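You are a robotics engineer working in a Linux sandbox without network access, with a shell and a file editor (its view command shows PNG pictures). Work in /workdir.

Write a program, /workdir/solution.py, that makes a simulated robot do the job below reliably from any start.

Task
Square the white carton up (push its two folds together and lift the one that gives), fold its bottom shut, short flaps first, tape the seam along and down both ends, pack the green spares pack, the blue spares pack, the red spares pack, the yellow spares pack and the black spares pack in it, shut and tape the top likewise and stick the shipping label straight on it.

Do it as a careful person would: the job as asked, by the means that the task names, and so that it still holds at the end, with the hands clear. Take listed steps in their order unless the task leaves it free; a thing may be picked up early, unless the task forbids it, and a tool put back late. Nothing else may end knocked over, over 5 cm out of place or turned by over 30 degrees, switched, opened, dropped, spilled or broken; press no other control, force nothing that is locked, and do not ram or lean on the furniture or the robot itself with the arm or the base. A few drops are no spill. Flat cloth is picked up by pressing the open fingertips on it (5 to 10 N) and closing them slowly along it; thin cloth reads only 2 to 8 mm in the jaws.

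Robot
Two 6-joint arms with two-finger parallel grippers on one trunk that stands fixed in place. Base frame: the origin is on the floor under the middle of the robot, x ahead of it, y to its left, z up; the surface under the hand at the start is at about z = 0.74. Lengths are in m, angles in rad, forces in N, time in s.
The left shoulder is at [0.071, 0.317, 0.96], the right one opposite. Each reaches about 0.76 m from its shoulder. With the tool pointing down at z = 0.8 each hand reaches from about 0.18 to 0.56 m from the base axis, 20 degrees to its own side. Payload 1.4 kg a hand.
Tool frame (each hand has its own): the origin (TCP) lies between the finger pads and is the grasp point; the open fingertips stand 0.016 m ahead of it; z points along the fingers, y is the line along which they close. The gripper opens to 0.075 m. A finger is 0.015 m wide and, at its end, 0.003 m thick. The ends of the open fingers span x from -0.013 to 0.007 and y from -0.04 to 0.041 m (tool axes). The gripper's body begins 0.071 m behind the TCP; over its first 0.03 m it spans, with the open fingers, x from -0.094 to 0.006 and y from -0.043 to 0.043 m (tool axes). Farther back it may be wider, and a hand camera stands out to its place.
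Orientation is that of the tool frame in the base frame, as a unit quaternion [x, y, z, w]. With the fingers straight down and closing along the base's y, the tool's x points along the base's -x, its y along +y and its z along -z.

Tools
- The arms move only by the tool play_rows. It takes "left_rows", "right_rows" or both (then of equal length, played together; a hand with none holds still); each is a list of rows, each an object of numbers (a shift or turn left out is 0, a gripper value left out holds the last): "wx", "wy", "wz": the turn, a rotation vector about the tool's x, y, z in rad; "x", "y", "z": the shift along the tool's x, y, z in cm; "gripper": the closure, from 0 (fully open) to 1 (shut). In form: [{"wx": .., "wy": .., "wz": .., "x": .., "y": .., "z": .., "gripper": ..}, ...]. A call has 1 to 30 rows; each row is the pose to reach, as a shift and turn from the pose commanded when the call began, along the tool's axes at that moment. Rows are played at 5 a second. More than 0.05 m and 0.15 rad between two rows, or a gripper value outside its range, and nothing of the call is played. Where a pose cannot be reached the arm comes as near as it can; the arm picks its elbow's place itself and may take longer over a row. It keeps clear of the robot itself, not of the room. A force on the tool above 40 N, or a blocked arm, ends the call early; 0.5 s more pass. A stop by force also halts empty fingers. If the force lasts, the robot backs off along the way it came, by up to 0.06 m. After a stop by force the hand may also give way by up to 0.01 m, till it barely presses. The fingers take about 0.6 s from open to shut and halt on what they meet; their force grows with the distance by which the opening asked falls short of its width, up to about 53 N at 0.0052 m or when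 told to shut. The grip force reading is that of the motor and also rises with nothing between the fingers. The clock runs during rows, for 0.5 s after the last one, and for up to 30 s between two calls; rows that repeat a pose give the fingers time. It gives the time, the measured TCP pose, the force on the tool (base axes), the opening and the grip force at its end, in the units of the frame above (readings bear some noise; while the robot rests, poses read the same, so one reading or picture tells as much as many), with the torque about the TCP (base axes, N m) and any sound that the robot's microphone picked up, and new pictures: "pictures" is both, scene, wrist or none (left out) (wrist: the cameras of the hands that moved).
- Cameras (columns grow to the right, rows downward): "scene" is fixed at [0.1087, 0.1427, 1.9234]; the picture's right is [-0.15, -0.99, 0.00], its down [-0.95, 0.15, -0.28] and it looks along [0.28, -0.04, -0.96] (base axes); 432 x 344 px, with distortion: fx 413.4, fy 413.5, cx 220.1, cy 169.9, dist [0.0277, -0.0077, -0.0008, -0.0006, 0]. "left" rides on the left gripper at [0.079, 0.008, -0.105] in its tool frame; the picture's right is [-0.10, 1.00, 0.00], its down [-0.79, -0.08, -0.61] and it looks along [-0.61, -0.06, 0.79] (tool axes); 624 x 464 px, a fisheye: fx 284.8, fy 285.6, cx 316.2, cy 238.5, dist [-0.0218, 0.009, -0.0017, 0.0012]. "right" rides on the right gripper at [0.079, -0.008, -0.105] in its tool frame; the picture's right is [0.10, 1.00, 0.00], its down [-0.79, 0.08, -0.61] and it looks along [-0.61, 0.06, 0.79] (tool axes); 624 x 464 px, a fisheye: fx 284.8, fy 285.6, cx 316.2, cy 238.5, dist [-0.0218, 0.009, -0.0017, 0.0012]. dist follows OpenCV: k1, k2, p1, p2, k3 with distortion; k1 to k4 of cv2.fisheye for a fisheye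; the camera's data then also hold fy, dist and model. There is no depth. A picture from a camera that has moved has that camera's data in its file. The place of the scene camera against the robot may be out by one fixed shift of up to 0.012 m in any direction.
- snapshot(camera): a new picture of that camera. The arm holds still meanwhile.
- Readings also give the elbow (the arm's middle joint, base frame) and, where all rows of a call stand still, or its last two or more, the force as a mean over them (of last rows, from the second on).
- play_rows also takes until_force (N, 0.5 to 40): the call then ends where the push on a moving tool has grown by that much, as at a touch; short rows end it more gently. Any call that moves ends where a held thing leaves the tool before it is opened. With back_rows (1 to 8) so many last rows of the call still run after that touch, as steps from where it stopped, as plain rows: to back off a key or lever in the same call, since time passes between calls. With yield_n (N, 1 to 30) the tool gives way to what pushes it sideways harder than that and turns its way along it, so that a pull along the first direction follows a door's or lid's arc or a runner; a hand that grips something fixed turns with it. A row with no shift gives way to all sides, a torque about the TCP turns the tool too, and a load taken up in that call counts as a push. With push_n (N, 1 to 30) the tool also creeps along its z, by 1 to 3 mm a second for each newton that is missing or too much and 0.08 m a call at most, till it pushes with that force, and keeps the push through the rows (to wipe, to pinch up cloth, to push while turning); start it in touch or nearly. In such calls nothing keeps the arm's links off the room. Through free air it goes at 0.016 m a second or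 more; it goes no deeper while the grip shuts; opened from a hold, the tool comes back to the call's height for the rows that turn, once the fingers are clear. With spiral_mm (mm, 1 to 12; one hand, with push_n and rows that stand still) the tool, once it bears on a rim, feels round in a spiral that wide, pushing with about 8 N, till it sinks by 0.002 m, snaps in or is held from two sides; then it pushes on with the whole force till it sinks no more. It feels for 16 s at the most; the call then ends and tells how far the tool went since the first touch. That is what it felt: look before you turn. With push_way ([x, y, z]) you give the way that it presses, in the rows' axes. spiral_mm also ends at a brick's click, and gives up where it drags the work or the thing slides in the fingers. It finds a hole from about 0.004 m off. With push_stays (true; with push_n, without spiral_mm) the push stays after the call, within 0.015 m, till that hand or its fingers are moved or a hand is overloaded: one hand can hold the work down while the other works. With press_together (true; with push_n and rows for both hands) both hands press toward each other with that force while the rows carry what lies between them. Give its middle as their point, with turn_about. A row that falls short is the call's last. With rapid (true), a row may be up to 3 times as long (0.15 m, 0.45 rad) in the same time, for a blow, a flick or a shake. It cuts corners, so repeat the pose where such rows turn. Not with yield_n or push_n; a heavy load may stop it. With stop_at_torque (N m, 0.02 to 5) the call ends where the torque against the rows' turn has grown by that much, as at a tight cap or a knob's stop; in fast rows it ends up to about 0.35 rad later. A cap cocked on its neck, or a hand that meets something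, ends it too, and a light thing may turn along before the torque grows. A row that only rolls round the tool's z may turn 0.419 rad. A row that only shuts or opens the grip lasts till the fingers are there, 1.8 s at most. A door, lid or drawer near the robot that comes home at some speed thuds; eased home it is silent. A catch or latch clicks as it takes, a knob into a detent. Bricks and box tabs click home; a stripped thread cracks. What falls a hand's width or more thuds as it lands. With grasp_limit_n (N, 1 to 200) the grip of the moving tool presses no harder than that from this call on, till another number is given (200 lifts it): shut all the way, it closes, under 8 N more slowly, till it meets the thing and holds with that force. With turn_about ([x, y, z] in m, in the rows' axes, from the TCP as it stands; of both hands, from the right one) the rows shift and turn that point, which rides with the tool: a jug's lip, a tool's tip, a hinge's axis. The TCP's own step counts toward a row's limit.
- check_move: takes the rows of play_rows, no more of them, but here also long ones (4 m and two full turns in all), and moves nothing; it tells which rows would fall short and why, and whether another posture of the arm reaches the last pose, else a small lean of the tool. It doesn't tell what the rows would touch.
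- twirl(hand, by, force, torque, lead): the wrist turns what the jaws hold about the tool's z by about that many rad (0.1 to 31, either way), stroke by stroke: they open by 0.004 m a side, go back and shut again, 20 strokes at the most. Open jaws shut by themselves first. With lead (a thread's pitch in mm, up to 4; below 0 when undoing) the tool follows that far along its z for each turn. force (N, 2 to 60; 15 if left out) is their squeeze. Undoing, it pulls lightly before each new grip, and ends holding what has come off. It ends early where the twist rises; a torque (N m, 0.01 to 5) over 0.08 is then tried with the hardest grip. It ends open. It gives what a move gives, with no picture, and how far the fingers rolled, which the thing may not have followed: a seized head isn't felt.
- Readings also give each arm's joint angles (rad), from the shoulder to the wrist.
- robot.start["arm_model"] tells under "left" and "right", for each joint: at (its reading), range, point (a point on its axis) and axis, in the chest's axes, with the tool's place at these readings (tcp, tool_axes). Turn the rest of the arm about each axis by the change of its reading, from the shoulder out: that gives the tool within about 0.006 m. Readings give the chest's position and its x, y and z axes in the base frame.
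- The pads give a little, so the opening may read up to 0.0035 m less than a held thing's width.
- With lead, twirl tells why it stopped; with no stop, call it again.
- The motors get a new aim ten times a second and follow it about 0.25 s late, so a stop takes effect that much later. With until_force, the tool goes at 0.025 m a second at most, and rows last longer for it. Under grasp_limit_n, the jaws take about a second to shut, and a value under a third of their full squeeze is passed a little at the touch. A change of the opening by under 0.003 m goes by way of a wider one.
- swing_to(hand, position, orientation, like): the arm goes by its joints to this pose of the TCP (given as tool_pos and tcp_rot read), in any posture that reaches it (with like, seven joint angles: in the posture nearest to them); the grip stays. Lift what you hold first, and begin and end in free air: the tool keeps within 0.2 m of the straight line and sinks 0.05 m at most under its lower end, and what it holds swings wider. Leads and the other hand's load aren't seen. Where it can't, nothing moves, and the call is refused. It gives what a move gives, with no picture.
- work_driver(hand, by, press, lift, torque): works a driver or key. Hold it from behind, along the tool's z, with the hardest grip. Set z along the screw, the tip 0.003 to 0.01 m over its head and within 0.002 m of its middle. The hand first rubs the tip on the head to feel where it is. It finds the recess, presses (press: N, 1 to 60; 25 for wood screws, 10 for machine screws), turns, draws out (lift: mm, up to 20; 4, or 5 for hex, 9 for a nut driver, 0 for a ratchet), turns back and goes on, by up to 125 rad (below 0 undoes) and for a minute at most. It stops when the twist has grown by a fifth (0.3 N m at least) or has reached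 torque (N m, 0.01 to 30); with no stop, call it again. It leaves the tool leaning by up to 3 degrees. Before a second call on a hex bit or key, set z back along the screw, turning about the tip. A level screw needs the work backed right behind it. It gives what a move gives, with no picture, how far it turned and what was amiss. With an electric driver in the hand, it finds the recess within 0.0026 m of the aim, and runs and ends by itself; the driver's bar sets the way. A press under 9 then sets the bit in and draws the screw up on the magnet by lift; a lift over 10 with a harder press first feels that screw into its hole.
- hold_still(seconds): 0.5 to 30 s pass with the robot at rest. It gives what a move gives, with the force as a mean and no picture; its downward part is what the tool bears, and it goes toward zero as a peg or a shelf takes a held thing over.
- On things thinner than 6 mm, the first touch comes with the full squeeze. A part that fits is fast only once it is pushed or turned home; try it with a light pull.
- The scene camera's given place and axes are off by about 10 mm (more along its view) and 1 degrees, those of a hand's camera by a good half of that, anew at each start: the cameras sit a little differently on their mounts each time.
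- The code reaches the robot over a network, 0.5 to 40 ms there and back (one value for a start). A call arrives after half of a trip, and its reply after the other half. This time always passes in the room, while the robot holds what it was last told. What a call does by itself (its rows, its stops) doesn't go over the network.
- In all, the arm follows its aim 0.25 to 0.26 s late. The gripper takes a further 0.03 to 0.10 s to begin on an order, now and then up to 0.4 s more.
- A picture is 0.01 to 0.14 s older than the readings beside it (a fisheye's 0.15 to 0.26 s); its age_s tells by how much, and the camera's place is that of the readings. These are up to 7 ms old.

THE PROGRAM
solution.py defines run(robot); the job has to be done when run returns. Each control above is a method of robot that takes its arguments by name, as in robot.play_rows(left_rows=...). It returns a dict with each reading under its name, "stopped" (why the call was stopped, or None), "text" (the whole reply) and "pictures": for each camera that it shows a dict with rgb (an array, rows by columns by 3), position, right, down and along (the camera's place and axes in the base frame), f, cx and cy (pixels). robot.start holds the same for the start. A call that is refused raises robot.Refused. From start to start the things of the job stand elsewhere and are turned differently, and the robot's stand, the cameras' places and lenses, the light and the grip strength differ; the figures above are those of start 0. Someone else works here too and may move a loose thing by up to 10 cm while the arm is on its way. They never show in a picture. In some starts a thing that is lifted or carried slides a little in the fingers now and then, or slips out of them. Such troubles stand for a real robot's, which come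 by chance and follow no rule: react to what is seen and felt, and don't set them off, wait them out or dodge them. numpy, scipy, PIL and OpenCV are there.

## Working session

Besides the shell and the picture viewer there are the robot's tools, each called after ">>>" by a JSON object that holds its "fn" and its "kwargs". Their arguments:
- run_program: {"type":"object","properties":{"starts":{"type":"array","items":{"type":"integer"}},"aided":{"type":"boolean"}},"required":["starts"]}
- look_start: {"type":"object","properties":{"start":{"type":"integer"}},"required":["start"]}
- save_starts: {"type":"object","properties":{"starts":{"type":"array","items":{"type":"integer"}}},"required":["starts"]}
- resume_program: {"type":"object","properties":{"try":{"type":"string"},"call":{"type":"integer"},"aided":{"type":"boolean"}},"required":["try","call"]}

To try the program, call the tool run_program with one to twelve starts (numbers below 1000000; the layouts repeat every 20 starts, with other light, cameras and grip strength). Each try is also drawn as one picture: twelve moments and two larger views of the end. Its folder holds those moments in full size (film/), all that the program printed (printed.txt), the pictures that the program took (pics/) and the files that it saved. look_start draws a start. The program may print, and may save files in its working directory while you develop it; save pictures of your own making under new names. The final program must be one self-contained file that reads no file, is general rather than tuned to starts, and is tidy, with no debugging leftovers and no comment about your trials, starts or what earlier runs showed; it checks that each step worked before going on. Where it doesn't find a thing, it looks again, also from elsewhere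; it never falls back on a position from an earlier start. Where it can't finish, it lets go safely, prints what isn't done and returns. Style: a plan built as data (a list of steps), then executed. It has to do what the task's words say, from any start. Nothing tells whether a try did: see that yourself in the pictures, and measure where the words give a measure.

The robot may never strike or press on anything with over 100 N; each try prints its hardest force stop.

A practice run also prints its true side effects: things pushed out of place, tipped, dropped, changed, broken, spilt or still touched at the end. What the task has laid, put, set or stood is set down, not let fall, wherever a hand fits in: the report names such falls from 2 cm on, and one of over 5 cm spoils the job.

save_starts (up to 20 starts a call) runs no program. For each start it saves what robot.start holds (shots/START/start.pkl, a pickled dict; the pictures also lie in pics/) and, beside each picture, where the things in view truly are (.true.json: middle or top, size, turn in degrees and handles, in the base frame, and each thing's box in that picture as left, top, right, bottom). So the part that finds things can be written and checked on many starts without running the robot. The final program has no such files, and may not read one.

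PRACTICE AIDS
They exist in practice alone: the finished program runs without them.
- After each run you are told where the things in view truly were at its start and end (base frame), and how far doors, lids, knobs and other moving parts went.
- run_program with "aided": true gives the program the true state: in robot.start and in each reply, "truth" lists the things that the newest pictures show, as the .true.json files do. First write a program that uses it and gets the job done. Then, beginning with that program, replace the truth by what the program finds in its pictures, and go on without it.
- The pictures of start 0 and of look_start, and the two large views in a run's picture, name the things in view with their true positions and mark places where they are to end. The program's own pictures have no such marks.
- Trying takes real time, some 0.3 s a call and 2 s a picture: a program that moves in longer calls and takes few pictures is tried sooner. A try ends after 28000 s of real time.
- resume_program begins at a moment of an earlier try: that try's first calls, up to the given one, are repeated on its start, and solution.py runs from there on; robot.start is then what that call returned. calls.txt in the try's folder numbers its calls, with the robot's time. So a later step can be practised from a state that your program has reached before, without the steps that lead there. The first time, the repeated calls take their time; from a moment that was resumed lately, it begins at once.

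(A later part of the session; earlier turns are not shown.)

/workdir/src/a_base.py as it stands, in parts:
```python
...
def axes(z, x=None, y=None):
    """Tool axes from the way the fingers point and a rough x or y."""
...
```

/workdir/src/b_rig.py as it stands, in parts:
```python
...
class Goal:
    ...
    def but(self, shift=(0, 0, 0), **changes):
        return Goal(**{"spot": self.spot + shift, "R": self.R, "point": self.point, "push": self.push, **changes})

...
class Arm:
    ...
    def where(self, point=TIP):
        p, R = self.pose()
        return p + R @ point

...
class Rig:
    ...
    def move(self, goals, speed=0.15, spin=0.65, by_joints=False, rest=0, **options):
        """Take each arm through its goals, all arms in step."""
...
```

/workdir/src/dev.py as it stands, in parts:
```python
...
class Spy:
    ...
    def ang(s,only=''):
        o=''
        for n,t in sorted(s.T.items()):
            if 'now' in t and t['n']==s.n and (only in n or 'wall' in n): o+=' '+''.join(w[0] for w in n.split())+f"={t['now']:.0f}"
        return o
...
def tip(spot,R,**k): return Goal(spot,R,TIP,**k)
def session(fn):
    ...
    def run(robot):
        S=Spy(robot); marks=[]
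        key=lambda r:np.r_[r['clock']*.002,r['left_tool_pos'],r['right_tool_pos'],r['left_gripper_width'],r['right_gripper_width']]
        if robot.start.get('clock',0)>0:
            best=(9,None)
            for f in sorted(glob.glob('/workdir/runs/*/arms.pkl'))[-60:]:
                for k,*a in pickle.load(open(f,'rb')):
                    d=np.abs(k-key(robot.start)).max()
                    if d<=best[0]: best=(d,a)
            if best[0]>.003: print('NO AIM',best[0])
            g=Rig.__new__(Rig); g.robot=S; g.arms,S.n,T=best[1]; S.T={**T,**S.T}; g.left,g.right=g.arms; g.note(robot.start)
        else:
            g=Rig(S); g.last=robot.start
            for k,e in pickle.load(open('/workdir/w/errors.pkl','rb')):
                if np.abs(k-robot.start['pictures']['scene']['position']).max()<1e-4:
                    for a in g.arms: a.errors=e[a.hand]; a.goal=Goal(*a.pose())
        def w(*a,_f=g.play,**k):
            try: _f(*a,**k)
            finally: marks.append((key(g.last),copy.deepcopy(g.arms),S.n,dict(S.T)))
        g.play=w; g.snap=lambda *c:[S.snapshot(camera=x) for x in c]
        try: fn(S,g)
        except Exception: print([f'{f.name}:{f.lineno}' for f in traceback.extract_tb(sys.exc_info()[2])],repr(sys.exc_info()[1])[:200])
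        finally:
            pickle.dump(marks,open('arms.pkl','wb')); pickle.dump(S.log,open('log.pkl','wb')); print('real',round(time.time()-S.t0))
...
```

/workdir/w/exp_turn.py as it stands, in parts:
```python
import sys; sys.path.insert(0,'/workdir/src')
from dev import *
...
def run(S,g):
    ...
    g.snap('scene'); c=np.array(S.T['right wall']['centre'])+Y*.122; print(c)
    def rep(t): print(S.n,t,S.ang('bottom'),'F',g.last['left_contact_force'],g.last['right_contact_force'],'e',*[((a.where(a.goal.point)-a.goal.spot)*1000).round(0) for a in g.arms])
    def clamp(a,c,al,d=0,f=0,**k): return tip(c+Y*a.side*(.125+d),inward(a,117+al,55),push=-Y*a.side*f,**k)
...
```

>>> {"fn": "resume_program", "kwargs": {"try": "026_start0", "call": 80, "aided": true}}

```text
start 0: the program ran to its end; ended at 132 s after 13 calls; force stops 1, the hardest at 40 N; side effects: ship carton front bottom is still touched; ship carton back bottom is still touched; picture: runs/027_start0/film.png
truly, at the start (base frame, m): white carton middle [0.366, 0.153, 0.742], turned -73.0 degrees; spares pack middle [0.649, 0.178, 0.76], turned 89.0 degrees; white carton inside top [0.323, 0.14, 0.828], turned -73.0 degrees; spares pack middle [0.455, 0.547, 0.756], turned 20.0 degrees; spares pack middle [0.442, 0.365, 0.753], turned -110.0 degrees; spares pack middle [0.551, 0.447, 0.755], turned -124.0 degrees; spares pack middle [0.594, 0.312, 0.752], turned -43.0 degrees; shipping label middle [0.622, -0.415, 0.815], turned -126.0 degrees; white carton back bottom flap middle [0.324, -0.037, 0.752], turned to 0.0 degrees (shut 90.0, open 0.0); white carton back wall middle [0.414, -0.01, 0.752], turned to 178.0 degrees (shut 90.0, open 0.0); white carton front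 bottom flap middle [0.276, 0.126, 0.742], turned to 0.0 degrees (shut 90.0, open 0.0); white carton left bottom flap middle [0.269, 0.161, 0.749], turned to 0.0 degrees (shut 90.0, open 0.0); white carton back top flap middle [0.504, 0.017, 0.752], turned to 0.0 degrees (shut 90.0, open 0.0); white carton left wall middle [0.356, 0.187, 0.749], turned to 2.0 degrees (shut 90.0, open 0.0); white carton front top flap middle [0.456, 0.18, 0.742], turned to 0.0 degrees (shut 90.0, open 0.0); red tape gun middle [0.463, -0.256, 0.769], turned 2.0 degrees
truly, at the end (base frame, m): white carton middle [0.387, -0.025, 0.876], turned -73.0 degrees; spares pack middle [0.649, 0.178, 0.76], turned 89.0 degrees; white carton inside top [0.47, 0.0, 0.921], turned -73.0 degrees; spares pack middle [0.455, 0.547, 0.756], turned 20.0 degrees; spares pack middle [0.442, 0.365, 0.753], turned -110.0 degrees; spares pack middle [0.551, 0.447, 0.755], turned -124.0 degrees; spares pack middle [0.594, 0.312, 0.752], turned -43.0 degrees; shipping label middle [0.622, -0.415, 0.815], turned -126.0 degrees; white carton front bottom flap middle [0.411, -0.018, 0.962], turned to 35.5 degrees (shut 90.0, open 0.0); white carton back bottom flap middle [0.532, 0.018, 0.963], turned to 31.9 degrees (shut 90.0, open 0.0); white carton left bottom flap middle [0.447, 0.075, 0.926], turned to 86.1 degrees (shut 90.0, open 0.0); white carton back wall middle [0.553, 0.024, 0.876], turned to 90.2 degrees (shut 90.0, open 0.0); white carton right bottom flap middle [0.493, -0.076, 0.926], turned to 85.7 degrees (shut 90.0, open 0.0); white carton left wall middle [0.435, 0.116, 0.876], turned to 89.8 degrees (shut 90.0, open 0.0); white carton right wall middle [0.505, -0.117, 0.876], turned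 to 89.8 degrees (shut 90.0, open 0.0); white carton front top flap middle [0.385, -0.025, 0.783], turned to -0.9 degrees (shut 90.0, open 0.0)
truly, parts that move: white carton back bottom flap turns from 90 (shut) to 0 (open) degrees: 0 at the start, 0 to 31.9 on the way, 31.9 at the end; white carton back wall turns from 90 (shut) to 0 (open) degrees: 178 at the start, 87.7 to 178 on the way, 90.2 at the end; white carton front bottom flap turns from 90 (shut) to 0 (open) degrees: 0 at the start, 0 to 35.5 on the way, 35.5 at the end; white carton left bottom flap turns from 90 (shut) to 0 (open) degrees: 0 at the start, 0 to 136.7 on the way, 86.1 at the end; white carton back top flap turns from 90 (shut) to 0 (open) degrees: 0 at the start, 0 to 1.4 on the way, 1.2 at the end; white carton left wall turns from 90 (shut) to 0 (open) degrees: 2 at the start, 2 to 92.3 on the way, 89.8 at the end; white carton front top flap turns from 90 (shut) to 0 (open) degrees: 0 at the start, -11.9 to 1.5 on the way, -0.9 at the end; white carton right wall turns from 90 (shut) to 0 (open) degrees: 92.3 at the start, 88 to 92.3 on the way, 89.8 at the end
86 ready  bbf=0 bw=90 fbf=0 lbf=83 lw=90 rbf=81 rw=90 F [-6.3, 2.6, -2.4] [-2.7, -1.7, -1.2] e [ 1. -1.  3.] [ 1. -2. -2.] [0.441, 0.001, 0.921] -90.0
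87 0  bbf=2 bw=92 fbf=1 lbf=83 lw=88 rbf=81 rw=88 F [7.3, -1.8, 1.5] [-1.6, -0.7, -0.6] e [ 1.  0. -0.] [-1. -0. -1.] [0.44, 0.004, 0.921] -88.0
88 15  bbf=15 bw=90 fbf=12 lbf=83 lw=90 rbf=81 rw=90 F [9.5, -0.5, 0.9] [-6.8, -3.0, -1.2] e [ 4.  2. -3.] [1. 1. 1.] [0.445, -0.005, 0.921] -81.0
89 30  bbf=19 bw=90 fbf=16 lbf=83 lw=90 rbf=82 rw=90 F [11.3, 1.5, 2.5] [-11.3, -2.9, 0.8] e [17.  6.  2.] [-13.  -1.  -8.] [0.445, -0.003, 0.921] -80.0
90 45  bbf=18 bw=90 fbf=20 lbf=83 lw=90 rbf=82 rw=90 F [13.7, 4.1, 5.7] [-16.0, -7.1, 7.7] e [36.  6. 10.] [-20.   1.  -1.] [0.449, -0.002, 0.921] -79.0
91 60  bbf=20 bw=90 fbf=22 lbf=83 lw=90 rbf=83 rw=90 F [16.7, 4.5, 9.6] [-17.1, -10.1, 16.6] e [53.  7. 20.] [-23.   4.   8.] [0.457, 0.0, 0.92] -79.0
92 75  bbf=23 bw=90 fbf=25 lbf=84 lw=90 rbf=84 rw=90 F [16.3, 7.1, 12.4] [-16.6, -11.1, 23.9] e [64.  8. 28.] [-22.   8.  19.] [0.466, 0.002, 0.919] -79.0
['run:57', 'run:17', 'move:134', 'w:54', 'play:156', 'check_stop:110'] Trouble('the move was stopped: stopped in row 2 (right hand): the force on the tool passed its limit at 40 N (the readings are from after the stop); the commanded pose is now the measured one')
real 13
```

```bash
cd /workdir; cat > w/common.py <<'E'
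import sys; sys.path.insert(0,'/workdir/src')
from dev import *
X,Y,_=np.eye(3)
def lean(a,psi,lam):
    psi,lam=rad(psi),rad(lam); d=np.array([np.sin(psi),0,np.cos(psi)]); n=np.array([0,-a.side,0])
    return axes(d*np.cos(lam)+n*np.sin(lam),[np.cos(psi),0,-np.sin(psi)])
def inward(a,psi,lam,cam=1):
    psi,lam=rad(psi),rad(lam); d=np.array([np.sin(psi),0,np.cos(psi)]); n=np.array([0,-a.side,0])
    return axes(d*np.cos(lam)+n*np.sin(lam),cam*(n*np.cos(lam)-d*np.sin(lam)))
def report(S,g,t,only='bottom'): print(S.n,t,S.ang(only),'F',g.last['left_contact_force'],g.last['right_contact_force'],'e',*[((a.where(a.goal.point)-a.goal.spot)*1000).round(0) for a in g.arms],S.T['inside']['top'],S.T['inside']['yaw'])
E
cat > solution.py <<'E'
import sys; sys.path.insert(0,'/workdir/w')
from common import *
@session
def run(S,g):
    L,R=g.arms; c=np.array([.441,.001,.876]); rep=lambda t:report(S,g,t)
    def flap(a,far,y,al,f=0,d=0,**k):
        u=-X*far*np.sin(rad(al))+UP*np.cos(rad(al)); n=X*far*np.cos(rad(al))+UP*np.sin(rad(al))
        if far>0: d+=np.interp(al,[0,30],[.016,0])
        return tip(c+X*far*.087+Y*a.side*y+UP*.0505+u*.06+n*(.005+d),lean(a,np.interp(al,[0,70],[145 if far>0 else 130,160]),35),push=-n*f,**k)
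    g.move({a:a.goal.but(Y*a.side*.09+UP*.05) for a in g.arms})
    hold=tip(c+[-.035,0,.047-.008],lean(L,165,0))
    g.move({L:hold.but([0,.1,.1],R=lean(L,150,20),grip=0),R:flap(R,1,.08,0,d=.02).but([0,-.15,.03])},by_joints=True)
    g.move({L:[hold.but(UP*.05),hold],R:flap(R,1,.08,0,d=.02)},speed=.08); g.snap('scene','left','right'); rep('ready')
    for al in [0,15,30,45,60,75,90]:
        g.move({R:flap(R,1,.08,al,3*(al>0))},speed=.05); rep(al)
    g.move({R:flap(R,1,.08,92,9)},speed=.05); rep(al); g.snap('scene','left')
    g.move({L:[hold.but(UP*.05),hold.but([0,.03,.115],R=lean(L,140,15)),flap(L,-1,.03,0,d=.025,grip=1).but(UP*.05,grip=1),flap(L,-1,.03,0,d=.02)]}); g.snap('scene'); rep('round')
    for al in [0,15,30,45,60,75,90]:
        g.move({L:flap(L,-1,.03,al,3*(al>0))},speed=.05); rep(al)
    g.move({L:flap(L,-1,.03,92,9)},speed=.05); rep(al); g.snap('scene','left')
    both=lambda als,f=0:{L:[flap(L,-1,.03,al,f) for al in als],R:[flap(R,1,.08,al,f) for al in als]}
    for wait in [0,15]:
        if wait:
            g.move(both((60,75,92),7),speed=.05);S.hold_still(seconds=wait); rep('held')
        g.move(both((90,75,60,45,30)),speed=.03); rep('free')
    g.snap('scene','left')
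E
```

```text
(no output)
```

>>> {"fn": "resume_program", "kwargs": {"try": "026_start0", "call": 80, "aided": true}}

```text
start 0: the program ran to its end; ended at 168 s after 34 calls; force stops 0; side effects: none; picture: runs/028_start0/film.png
truly, at the start (base frame, m): white carton middle [0.366, 0.153, 0.742], turned -73.0 degrees; spares pack middle [0.649, 0.178, 0.76], turned 89.0 degrees; white carton inside top [0.323, 0.14, 0.828], turned -73.0 degrees; spares pack middle [0.455, 0.547, 0.756], turned 20.0 degrees; spares pack middle [0.442, 0.365, 0.753], turned -110.0 degrees; spares pack middle [0.551, 0.447, 0.755], turned -124.0 degrees; spares pack middle [0.594, 0.312, 0.752], turned -43.0 degrees; shipping label middle [0.622, -0.415, 0.815], turned -126.0 degrees; white carton back bottom flap middle [0.324, -0.037, 0.752], turned to 0.0 degrees (shut 90.0, open 0.0); white carton back wall middle [0.414, -0.01, 0.752], turned to 178.0 degrees (shut 90.0, open 0.0); white carton front bottom flap middle [0.276, 0.126, 0.742], turned to 0.0 degrees (shut 90.0, open 0.0); white carton left bottom flap middle [0.269, 0.161, 0.749], turned to 0.0 degrees (shut 90.0, open 0.0); white carton back top flap middle [0.504, 0.017, 0.752], turned to 0.0 degrees (shut 90.0, open 0.0); white carton left wall middle [0.356, 0.187, 0.749], turned to 2.0 degrees (shut 90.0, open 0.0); white carton front top flap middle [0.456, 0.18, 0.742], turned to 0.0 degrees (shut 90.0, open 0.0); red tape gun middle [0.463, -0.256, 0.769], turned 2.0 degrees
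truly, at the end (base frame, m): white carton middle [0.301, 0.042, 0.876], turned -116.0 degrees; spares pack middle [0.649, 0.178, 0.76], turned 89.0 degrees; white carton inside top [0.379, 0.004, 0.921], turned -116.0 degrees; spares pack middle [0.455, 0.547, 0.756], turned 20.0 degrees; spares pack middle [0.442, 0.365, 0.753], turned -110.0 degrees; spares pack middle [0.551, 0.447, 0.755], turned -124.0 degrees; spares pack middle [0.594, 0.312, 0.752], turned -43.0 degrees; shipping label middle [0.622, -0.415, 0.815], turned -126.0 degrees; white carton back bottom flap middle [0.453, -0.04, 0.97], turned to 1.0 degrees (shut 90.0, open 0.0); white carton front bottom flap middle [0.301, 0.042, 0.97], turned to 0.0 degrees (shut 90.0, open 0.0); white carton left bottom flap middle [0.411, 0.072, 0.928], turned to 83.0 degrees (shut 90.0, open 0.0); white carton right bottom flap middle [0.344, -0.071, 0.931], turned to 80.1 degrees (shut 90.0, open 0.0); white carton back wall middle [0.454, -0.04, 0.876], turned to 92.1 degrees (shut 90.0, open 0.0); white carton left wall middle [0.432, 0.11, 0.876], turned to 87.9 degrees (shut 90.0, open 0.0); white carton front top flap middle [0.302, 0.042, 0.783], turned to 1.2 degrees (shut 90.0, open 0.0); white carton back top flap middle [0.454, -0.04, 0.783], turned to -0.0 degrees (shut 90.0, open 0.0)
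truly, parts that move: white carton back bottom flap turns from 90 (shut) to 0 (open) degrees: 0 at the start, 0 to 13.2 on the way, 1 at the end; white carton back wall turns from 90 (shut) to 0 (open) degrees: 178 at the start, 87.9 to 178 on the way, 92.1 at the end; white carton front bottom flap turns from 90 (shut) to 0 (open) degrees: 0 at the start, -0.8 to 2.7 on the way, 0 at the end; white carton left bottom flap turns from 90 (shut) to 0 (open) degrees: 0 at the start, 0 to 99.8 on the way, 83 at the end; white carton back top flap turns from 90 (shut) to 0 (open) degrees: 0 at the start, -2.2 to 0 on the way, -0 at the end; white carton left wall turns from 90 (shut) to 0 (open) degrees: 2 at the start, 2 to 92.1 on the way, 87.9 at the end; white carton front top flap turns from 90 (shut) to 0 (open) degrees: 0 at the start, 0 to 3.9 on the way, 1.2 at the end; white carton right bottom flap turns from 90 (shut) to 0 (open) degrees: 80.8 at the start, 80.1 to 86.8 on the way, 80.1 at the end
.1] [4.3, -0.9, 3.6] e [-6.  6. -0.] [-1. -2.  0.] [0.433, -0.006, 0.921] -95.0
91 60  bbf=10 bw=88 fbf=0 lbf=99 lw=92 rbf=84 rw=92 F [1.0, -0.9, 2.0] [0.8, -3.5, 7.0] e [-6.  6. -0.] [8. 0. 4.] [0.433, -0.006, 0.921] -95.0
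92 75  bbf=9 bw=88 fbf=0 lbf=99 lw=92 rbf=84 rw=92 F [0.9, -0.2, 1.7] [6.0, -2.4, 7.7] e [-8.  7. -0.] [16.  1.  6.] [0.433, -0.006, 0.921] -95.0
93 90  bbf=8 bw=88 fbf=0 lbf=98 lw=92 rbf=83 rw=92 F [-1.1, -0.7, 1.8] [7.9, -3.1, 9.9] e [-12.  10.  -0.] [18.  1.  9.] [0.433, -0.006, 0.921] -95.0
94 90  bbf=8 bw=88 fbf=0 lbf=98 lw=92 rbf=83 rw=92 F [-1.7, -1.1, 1.4] [4.2, -4.6, 16.9] e [-12.  10.  -0.] [18.  0.  7.] [0.433, -0.006, 0.921] -95.0
98 round  bbf=3 bw=90 fbf=-1 lbf=83 lw=90 rbf=80 rw=90 F [-0.4, -0.1, 2.5] [-0.8, 0.3, 1.1] e [14. -6. 22.] [ -5. -11. -17.] [0.386, 0.001, 0.921] -115.0
99 0  bbf=2 bw=90 fbf=3 lbf=83 lw=90 rbf=80 rw=90 F [-2.5, -0.1, 3.2] [-0.3, -0.4, 1.6] e [ 6. -8. 16.] [ -6. -11. -17.] [0.385, 0.001, 0.921] -116.0
100 15  bbf=2 bw=90 fbf=2 lbf=83 lw=90 rbf=80 rw=90 F [-2.9, 1.5, -1.4] [-0.1, -0.6, -0.3] e [13.  2.  5.] [ -6. -11. -17.] [0.385, 0.001, 0.921] -116.0
101 30  bbf=2 bw=90 fbf=2 lbf=83 lw=90 rbf=80 rw=90 F [-3.1, 0.8, -1.6] [0.5, -0.9, 1.5] e [11.  5.  2.] [ -6. -11. -17.] [0.385, 0.001, 0.921] -116.0
102 45  bbf=2 bw=90 fbf=2 lbf=83 lw=90 rbf=80 rw=90 F [-3.0, 1.3, -1.8] [0.3, -0.3, 0.7] e [ 8.  6. -2.] [ -6. -11. -17.] [0.385, 0.001, 0.921] -116.0
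103 60  bbf=2 bw=90 fbf=2 lbf=83 lw=90 rbf=80 rw=90 F [-4.1, 1.0, -1.9] [-1.1, -1.2, 0.4] e [ 6.  6. -4.] [ -6. -11. -17.] [0.384, 0.001, 0.921] -116.0
104 75  bbf=2 bw=90 fbf=2 lbf=83 lw=90 rbf=80 rw=90 F [-5.1, 1.0, -1.4] [-1.5, -0.4, 0.3] e [ 3.  6. -5.] [ -6. -11. -17.] [0.384, 0.001, 0.921] -116.0
105 90  bbf=2 bw=90 fbf=2 lbf=93 lw=90 rbf=80 rw=90 F [-0.4, 0.1, 2.1] [0.4, -0.3, 1.3] e [-4.  5. -8.] [ -6. -11. -17.] [0.384, 0.001, 0.921] -116.0
106 90  bbf=2 bw=91 fbf=1 lbf=100 lw=89 rbf=80 rw=89 F [-2.5, 0.6, 5.3] [0.1, -0.1, 0.3] e [ -9.  10. -16.] [ -6. -11. -18.] [0.382, 0.003, 0.921] -115.0
109 free  bbf=2 bw=91 fbf=1 lbf=83 lw=89 rbf=80 rw=89 F [3.5, -1.8, 0.8] [-5.0, -1.5, -0.7] e [-1.  2. -2.] [ 0. -0. -1.] [0.384, 0.002, 0.921] -116.0
111 held  bbf=1 bw=92 fbf=0 lbf=100 lw=88 rbf=80 rw=88 F [0.8, 0.2, 6.1] [4.5, 0.2, -0.1] e [ -8.  12. -14.] [-12. -10. -16.] [0.378, 0.004, 0.921] -116.0
112 free  bbf=1 bw=92 fbf=0 lbf=83 lw=88 rbf=80 rw=88 F [4.0, -1.1, 0.7] [0.8, 1.4, 1.0] e [-2.  0. -3.] [-0. -1. -1.] [0.379, 0.004, 0.921] -116.0
real 44
```

```bash
cd /workdir; ls; ls src w runs | head -150; cat src/a_base.py
```

```text
pics
runs
shots
solution.py
src
start0
w
runs:
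002_start1
003_start7
004_start19
005_start19
006_start19
007_start19
008_start19
009_start19
010_start19
011_start8
012_start19
013_start19
014_start19
015_start19
016_start19
017_start0
017_start12
017_start19
017_start7
018_start0
019_start0
020_start0
021_start0
022_start0
023_start0
024_start0
025_start0
026_start0
027_start0
028_start0

src:
__pycache__
a_base.py
b_rig.py
c_cam.py
d_see.py
dev.py

w:
__pycache__
a.png
all.png
c.py
cal.py
cal0.pkl
cal12.pkl
cal19.pkl
cal2.py
cal3.py
cal4.py
cal5.py
cal7.pkl
calb0.pkl
calb12.pkl
calb19.pkl
calb7.pkl
common.py
errors.pkl
exp_square.py
exp_turn.py
k.py
m.py
ortho.py
s0.png
t.py
tab.py
u.py
import numpy as np
import cv2
from scipy.spatial.transform import Rotation as Rot

UP = np.array([0.0, 0.0, 1.0])
TABLE = 0.74
SIDE = {"left": 1.0, "right": -1.0}
UPPER, FORE, FORE_BEND, WRIST, HAND, CRANK = 0.264, 0.2522, 0.2401, 0.074, 0.1663, 0.044
Q_LOW = np.array([-2.5, -1.53, 0.27, -1.53, -1.53, -2.05])
Q_HIGH = np.array([2.5, 2.05, 3.05, 1.53, 1.53, 2.05])
rad = np.radians


def unit(v):
    v = np.asarray(v, float)
    return v / np.linalg.norm(v)


def rot(axis, angle):
    return cv2.Rodrigues(unit(axis) * float(angle))[0]


def rx(a):
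    c, s = np.cos(a), np.sin(a)
    return np.array([[1, 0, 0], [0, c, -s], [0, s, c]])


def ry(a):
    c, s = np.cos(a), np.sin(a)
    return np.array([[c, 0, s], [0, 1, 0], [-s, 0, c]])


def rz(a):
    c, s = np.cos(a), np.sin(a)
    return np.array([[c, -s, 0], [s, c, 0], [0, 0, 1]])


def turned(v):
    return cv2.Rodrigues(np.asarray(v, float))[0]


def rotvec(R):
    return Rot.from_matrix(R).as_rotvec()


def wrap(a, period=2 * np.pi):
    return (a + period / 2) % period - period / 2


def axes(z, x=None, y=None):
    """Tool axes from the way the fingers point and a rough x or y."""
    z = unit(z)
    if x is None:
        x = np.cross(y, z)
    x = unit(np.asarray(x, float) - z * np.dot(x, z))
    return np.c_[x, np.cross(z, x), z]


def arm_base(hand):
    return np.array([0.06, 0.3 * SIDE[hand], 0.96])


def arm_points(hand, q):
    """Shoulder, elbow, two wrist points and TCP, and the tool's axes."""
    turn = rz(q[0])
    shoulder = arm_base(hand) + turn[:, 0] * 0.02
    elbow = shoulder + turn @ ry(q[1])[:, 2] * UPPER
    wrist = elbow + turn @ ry(q[1] + q[2] - FORE_BEND)[:, 2] * FORE
    R = turn @ ry(q[1] + q[2] + q[3])
    knuckle = wrist + R[:, 2] * WRIST
    R = R @ rx(q[4]) @ rz(q[5])
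    return np.array([shoulder, elbow, wrist, knuckle, knuckle + R @ [CRANK, 0, HAND]]), R


def joints_for(hand, p, R):
    """Joint angles for a tool pose, and a measure of the reach to spare (below 0: too far)."""
    w = p - R @ [CRANK, 0, HAND] - arm_base(hand)
    yaw = np.arctan2(w[1], w[0])
    M = rz(-yaw) @ R
    pitch = np.arctan2(M[0, 2], M[2, 2]) % (2 * np.pi)
    if pitch > 1.75 * np.pi:
        pitch -= 2 * np.pi
    lean = -np.arcsin(np.clip(M[1, 2], -1, 1))
    roll = np.arctan2(M[1, 0], M[1, 1])
    r = np.hypot(w[0], w[1]) - 0.02 - WRIST * np.sin(pitch)
    h = w[2] - WRIST * np.cos(pitch)
    c = (r * r + h * h - UPPER ** 2 - FORE ** 2) / (2 * UPPER * FORE)
    bend = np.arccos(np.clip(c, -1, 1))
    lift = np.arctan2(r, h) - np.arctan2(FORE * np.sin(bend), UPPER + FORE * np.cos(bend))
    q = np.array([yaw, lift, bend + FORE_BEND, pitch - lift - bend - FORE_BEND, lean, roll])
    return q, 3 * (1 - c)


def read_joints(hand, reply):
    a = np.array(reply[hand + "_joint angles"])
    s = -SIDE[hand]
    return np.array([s * a[0], a[1], a[3], a[4], s * (a[5] - np.pi / 2), s * a[6]])


def joint_torques(hand, q, point, force):
    """What a force at a point of the tool (tool axes) amounts to at the joints."""
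    P, R = arm_points(hand, q)
    across = rz(q[0])[:, 1]
    lines = [UP, across, across, across, R @ rz(-q[5])[:, 0], R[:, 2]]
    moments = np.cross(P[4] + R @ point - [arm_base(hand), P[0], P[1], P[2], P[3], P[3]], force)
    return np.einsum("ij,ij->i", lines, moments)


DOWN = axes(-UP, [-1, 0, 0])
TIP = np.array([0.0, 0.0, 0.016])
```

```bash
cd /workdir; cat src/b_rig.py src/dev.py w/common.py
```

```text
from a_base import *

STIFFNESS = np.array([250.0, 250.0, 250.0, 12.0, 12.0, 10.0])
STICTION = rad([0.08, 0.2, 0.2, 0.45, 0.55, 0.45])


class Trouble(Exception):
    """A step did not come out as it should."""


class Goal:
    """A tool pose, given by where a point of the tool is to be, with the push it gives there and the closure."""

    def __init__(self, spot, R, point=(0, 0, 0), push=(0, 0, 0), grip=None):
        self.spot, self.R, self.grip = np.array(spot, float), R, grip
        self.point, self.push = np.array(point, float), np.array(push, float)
        self.p = self.spot - R @ self.point

    def but(self, shift=(0, 0, 0), **changes):
        return Goal(**{"spot": self.spot + shift, "R": self.R, "point": self.point, "push": self.push, **changes})

    def toward(self, other, share):
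        mix = lambda a, b: a + share * (b - a)
        return Goal(mix(self.p + self.R @ other.point, other.spot), self.R @ turned(share * rotvec(self.R.T @ other.R)),
                    other.point, mix(self.push, other.push), other.grip)


class Arm:
    """One arm: how its readings are off, what it carries and what it was last told."""

    def __init__(self, hand, reply):
        self.hand, self.side = hand, SIDE[hand]
        self.errors = np.zeros(15)
        self.load = None
        self.trim = np.zeros(6)
        self.drag = np.zeros(6)
        self.read(reply)
        self.told = self.reading
        self.aim = self.q
        self.goal = Goal(*self.pose())
        camera, (p, R) = reply["pictures"][hand], self.reading
        self.eye = R.T @ (camera["position"] - p), R.T @ axes(camera["along"], camera["right"])

    def read(self, reply):
        self.reading = np.array(reply[self.hand + "_tool_pos"]), Rot.from_quat(reply[self.hand + "_tcp_rot"]).as_matrix()
        self.q = joints_for(self.hand, *self.reading)[0]
        self.width = reply[self.hand + "_gripper_width"]

    def pose(self, q=None, errors=None):
        """Where the tool truly is at these motor angles."""
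        errors = self.errors if errors is None else errors
        P, R = arm_points(self.hand, (self.q if q is None else q) + errors[:6])
        return P[4] + errors[6:9], R

    def camera(self, q, errors=None):
        errors = self.errors if errors is None else errors
        p, R = self.pose(q, errors)
        return p + R @ (self.eye[0] + errors[9:12]), R @ self.eye[1] @ turned(errors[12:])

    def where(self, point=TIP):
        p, R = self.pose()
        return p + R @ point

    def motors(self, goal):
        """Motor angles for a goal, and their least margin to a limit."""
        q, spare = joints_for(self.hand, goal.p - self.errors[6:9], goal.R)
        q = q - self.errors[:6]
        return q, min(np.min(q - Q_LOW), np.min(Q_HIGH - q)) + min(spare, 0)

    def margin(self, goal):
        return self.motors(goal)[1]

    def order(self, goal):
        """The pose to ask for, so that the soft joints come to rest at the goal."""
        q, margin = self.motors(goal)
        if margin < -0.06:
            raise Trouble(f"the {self.hand} hand does not reach {goal.spot.round(3)}")
        torque = joint_torques(self.hand, q + self.errors[:6], goal.point, goal.push)
        if self.load:
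            torque = torque + joint_torques(self.hand, q + self.errors[:6], self.load[1], UP * self.load[0])
        self.drag = np.clip(self.drag + 3 * (q - self.aim), -STICTION, STICTION)
        self.aim = q
        P, R = arm_points(self.hand, np.clip(q + torque / STIFFNESS + self.drag + self.trim, Q_LOW - 0.01, Q_HIGH + 0.01))
        return P[4], R


class Rig:
    """Both arms, moved by goals in the base frame."""

    def __init__(self, robot):
        self.robot = robot
        self.left, self.right = self.arms = [Arm(hand, robot.start) for hand in SIDE]

    def note(self, reply):
        self.last = reply
        for arm in self.arms:
            arm.read(reply)

    def swing(self, arm, goal):
        """Go to a goal by the joints; this also makes the commanded pose known again."""
        p, R = arm.order(goal)
        self.note(self.robot.swing_to(hand=arm.hand, position=p.tolist(), orientation=Rot.from_matrix(R).as_quat().tolist()))
        self.check_stop([arm])
        arm.told, arm.goal = (p, R), goal

    def check_stop(self, arms):
        if self.last["stopped"]:
            for arm in arms:
                arm.told, arm.aim, arm.goal = arm.reading, arm.q, Goal(*arm.pose())
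            raise Trouble("the move was stopped: " + self.last["stopped"])

    def between(self, arm, a, b, share, by_joints):
        goal = a.toward(b, share)
        if by_joints and share < 1:
            qa, qb = arm.motors(a)[0], arm.motors(b)[0]
            p, R = arm.pose(qa + share * (qb - qa))
            goal = Goal(p + R @ goal.point, R, goal.point, goal.push, goal.grip)
        return goal

    def move(self, goals, speed=0.15, spin=0.65, by_joints=False, rest=0, **options):
        """Take each arm through its goals, all arms in step."""
        goals = {arm: [arm.goal] + (g if isinstance(g, list) else [g]) for arm, g in goals.items()}
        paths = {arm: [] for arm in goals}
        for k in range(1, max(map(len, goals.values()))):
            legs = {arm: (g[min(k - 1, len(g) - 1)], g[min(k, len(g) - 1)]) for arm, g in goals.items()}
            seconds = 0.2
            for arm, leg in legs.items():
                probe = [self.between(arm, *leg, share, by_joints) for share in np.linspace(0, 1, 7 if by_joints else 2)]
                for a, b in zip(probe, probe[1:]):
                    seconds = max(seconds, (len(probe) - 1) * max(np.linalg.norm(b.p - a.p) / speed, np.linalg.norm(rotvec(a.R.T @ b.R)) / spin))
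            n = int(np.ceil(5 * seconds - 1e-6))
            for arm, leg in legs.items():
                paths[arm] += [self.between(arm, *leg, (i + 1) / n, by_joints) for i in range(n)]
        self.play({arm: path + path[-1:] * rest for arm, path in paths.items()}, **options)

    def play(self, paths, **options):
        steps, before = [], {arm: Goal(*arm.told) for arm in paths}
        for goals in zip(*paths.values()):
            now = {arm: Goal(*arm.order(goal), grip=goal.grip) for arm, goal in zip(paths, goals)}
            n = int(1 + max(max(np.linalg.norm(now[arm].p - before[arm].p) / 0.049,
                                np.linalg.norm(rotvec(before[arm].R.T @ now[arm].R)) / 0.147) for arm in paths))
            steps += [{arm: before[arm].toward(now[arm], (i + 1) / n) for arm in paths} for i in range(n)]
            before = now
        while steps:
            rows = {arm.hand + "_rows": [] for arm in paths}
            count = 0
            for step in steps[:30]:
                turns = {arm: rotvec(arm.told[1].T @ step[arm].R) for arm in paths}
                if max(map(np.linalg.norm, turns.values())) > 2.6:
                    break
                count += 1
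                for arm, goal in step.items():
                    values = [*(100 * arm.told[1].T @ (goal.p - arm.told[0])), *turns[arm]] + [goal.grip] * (goal.grip is not None)
                    rows[arm.hand + "_rows"].append(dict(zip(("x", "y", "z", "wx", "wy", "wz", "gripper"), map(float, values))))
            self.note(self.robot.play_rows(**rows, **options))
            self.check_stop(paths)
            for arm, goal in steps[count - 1].items():
                arm.told = goal.p, goal.R
            steps = steps[count:]
        for arm, path in paths.items():
            arm.goal = path[-1].but()

    def grip(self, closure, *arms, **options):
        self.play({arm: [arm.goal.but(grip=closure)] for arm in arms}, **options)
from b_rig import *
import sys,time,pickle,glob,os,traceback,copy
np.set_printoptions(precision=3,suppress=True,linewidth=200)
class Spy:
    """wraps robot: logs and keeps truth"""
    def __init__(s,robot):
        s.r=robot; s.start=robot.start; s.Refused=robot.Refused; s.T={}; s.n=0; s.log=[]; s.upd(robot.start); s.t0=time.time()
    def upd(s,r):
        for t in r.get('truth',[]):
            n=t['name'].replace('white carton ','')
            if n=='spares pack': n={0.09:'green',0.085:'blue',0.075:'red',0.062:'yellow',0.06:'black'}.get(max(t['size']),n)
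            t['n']=s.n; s.T[n]=t
    def __getattr__(s,name):
        if name.startswith('__'): raise AttributeError(name)
        def f(**kw):
            r=getattr(s.r,name)(**kw); s.n+=1; s.upd(r)
            s.log.append((s.n,name,kw,{k:v for k,v in r.items() if k not in('pictures',)}))
            for k in r:
                if 'sound' in k or 'heard' in k or 'short' in k: print(f'  #{s.n}',k,r[k])
            return r
        return f
    def ang(s,only=''):
        o=''
        for n,t in sorted(s.T.items()):
            if 'now' in t and t['n']==s.n and (only in n or 'wall' in n): o+=' '+''.join(w[0] for w in n.split())+f"={t['now']:.0f}"
        return o
    def show(s,*names):
        for n in names:
            t=s.T.get(n)
            if t: print('   ',n,{k:v for k,v in t.items() if k in('centre','top','yaw','tilt','pivot','axis','now')},'' if t['n']==s.n else 'STALE')
def st(g,tag='',arms=None):
    for a in arms or g.arms:
        G=a.goal; print(f'#{g.robot.n} t={g.last["clock"]} {tag} {a.hand[0]}',a.where(G.point),'err',((a.where(G.point)-G.spot)*1000).round(1),np.degrees(rotvec(a.pose()[1]@G.R.T)).round(1),'F',g.last[a.hand+'_contact_force'],'w',a.width,'m %.2f'%a.margin(G))
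def tip(spot,R,**k): return Goal(spot,R,TIP,**k)
def session(fn):
    """decorator: builds spy and rig, restores the arms on resume, saves logs"""
    def run(robot):
        S=Spy(robot); marks=[]
        key=lambda r:np.r_[r['clock']*.002,r['left_tool_pos'],r['right_tool_pos'],r['left_gripper_width'],r['right_gripper_width']]
        if robot.start.get('clock',0)>0:
            best=(9,None)
            for f in sorted(glob.glob('/workdir/runs/*/arms.pkl'))[-60:]:
                for k,*a in pickle.load(open(f,'rb')):
                    d=np.abs(k-key(robot.start)).max()
                    if d<=best[0]: best=(d,a)
            if best[0]>.003: print('NO AIM',best[0])
            g=Rig.__new__(Rig); g.robot=S; g.arms,S.n,T=best[1]; S.T={**T,**S.T}; g.left,g.right=g.arms; g.note(robot.start)
        else:
            g=Rig(S); g.last=robot.start
            for k,e in pickle.load(open('/workdir/w/errors.pkl','rb')):
                if np.abs(k-robot.start['pictures']['scene']['position']).max()<1e-4:
                    for a in g.arms: a.errors=e[a.hand]; a.goal=Goal(*a.pose())
        def w(*a,_f=g.play,**k):
            try: _f(*a,**k)
            finally: marks.append((key(g.last),copy.deepcopy(g.arms),S.n,dict(S.T)))
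        g.play=w; g.snap=lambda *c:[S.snapshot(camera=x) for x in c]
        try: fn(S,g)
        except Exception: print([f'{f.name}:{f.lineno}' for f in traceback.extract_tb(sys.exc_info()[2])],repr(sys.exc_info()[1])[:200])
        finally:
            pickle.dump(marks,open('arms.pkl','wb')); pickle.dump(S.log,open('log.pkl','wb')); print('real',round(time.time()-S.t0))
    return run
import sys; sys.path.insert(0,'/workdir/src')
from dev import *
X,Y,_=np.eye(3)
def lean(a,psi,lam):
    psi,lam=rad(psi),rad(lam); d=np.array([np.sin(psi),0,np.cos(psi)]); n=np.array([0,-a.side,0])
    return axes(d*np.cos(lam)+n*np.sin(lam),[np.cos(psi),0,-np.sin(psi)])
def inward(a,psi,lam,cam=1):
    psi,lam=rad(psi),rad(lam); d=np.array([np.sin(psi),0,np.cos(psi)]); n=np.array([0,-a.side,0])
    return axes(d*np.cos(lam)+n*np.sin(lam),cam*(n*np.cos(lam)-d*np.sin(lam)))
def report(S,g,t,only='bottom'): print(S.n,t,S.ang(only),'F',g.last['left_contact_force'],g.last['right_contact_force'],'e',*[((a.where(a.goal.point)-a.goal.spot)*1000).round(0) for a in g.arms],S.T['inside']['top'],S.T['inside']['yaw'])
```

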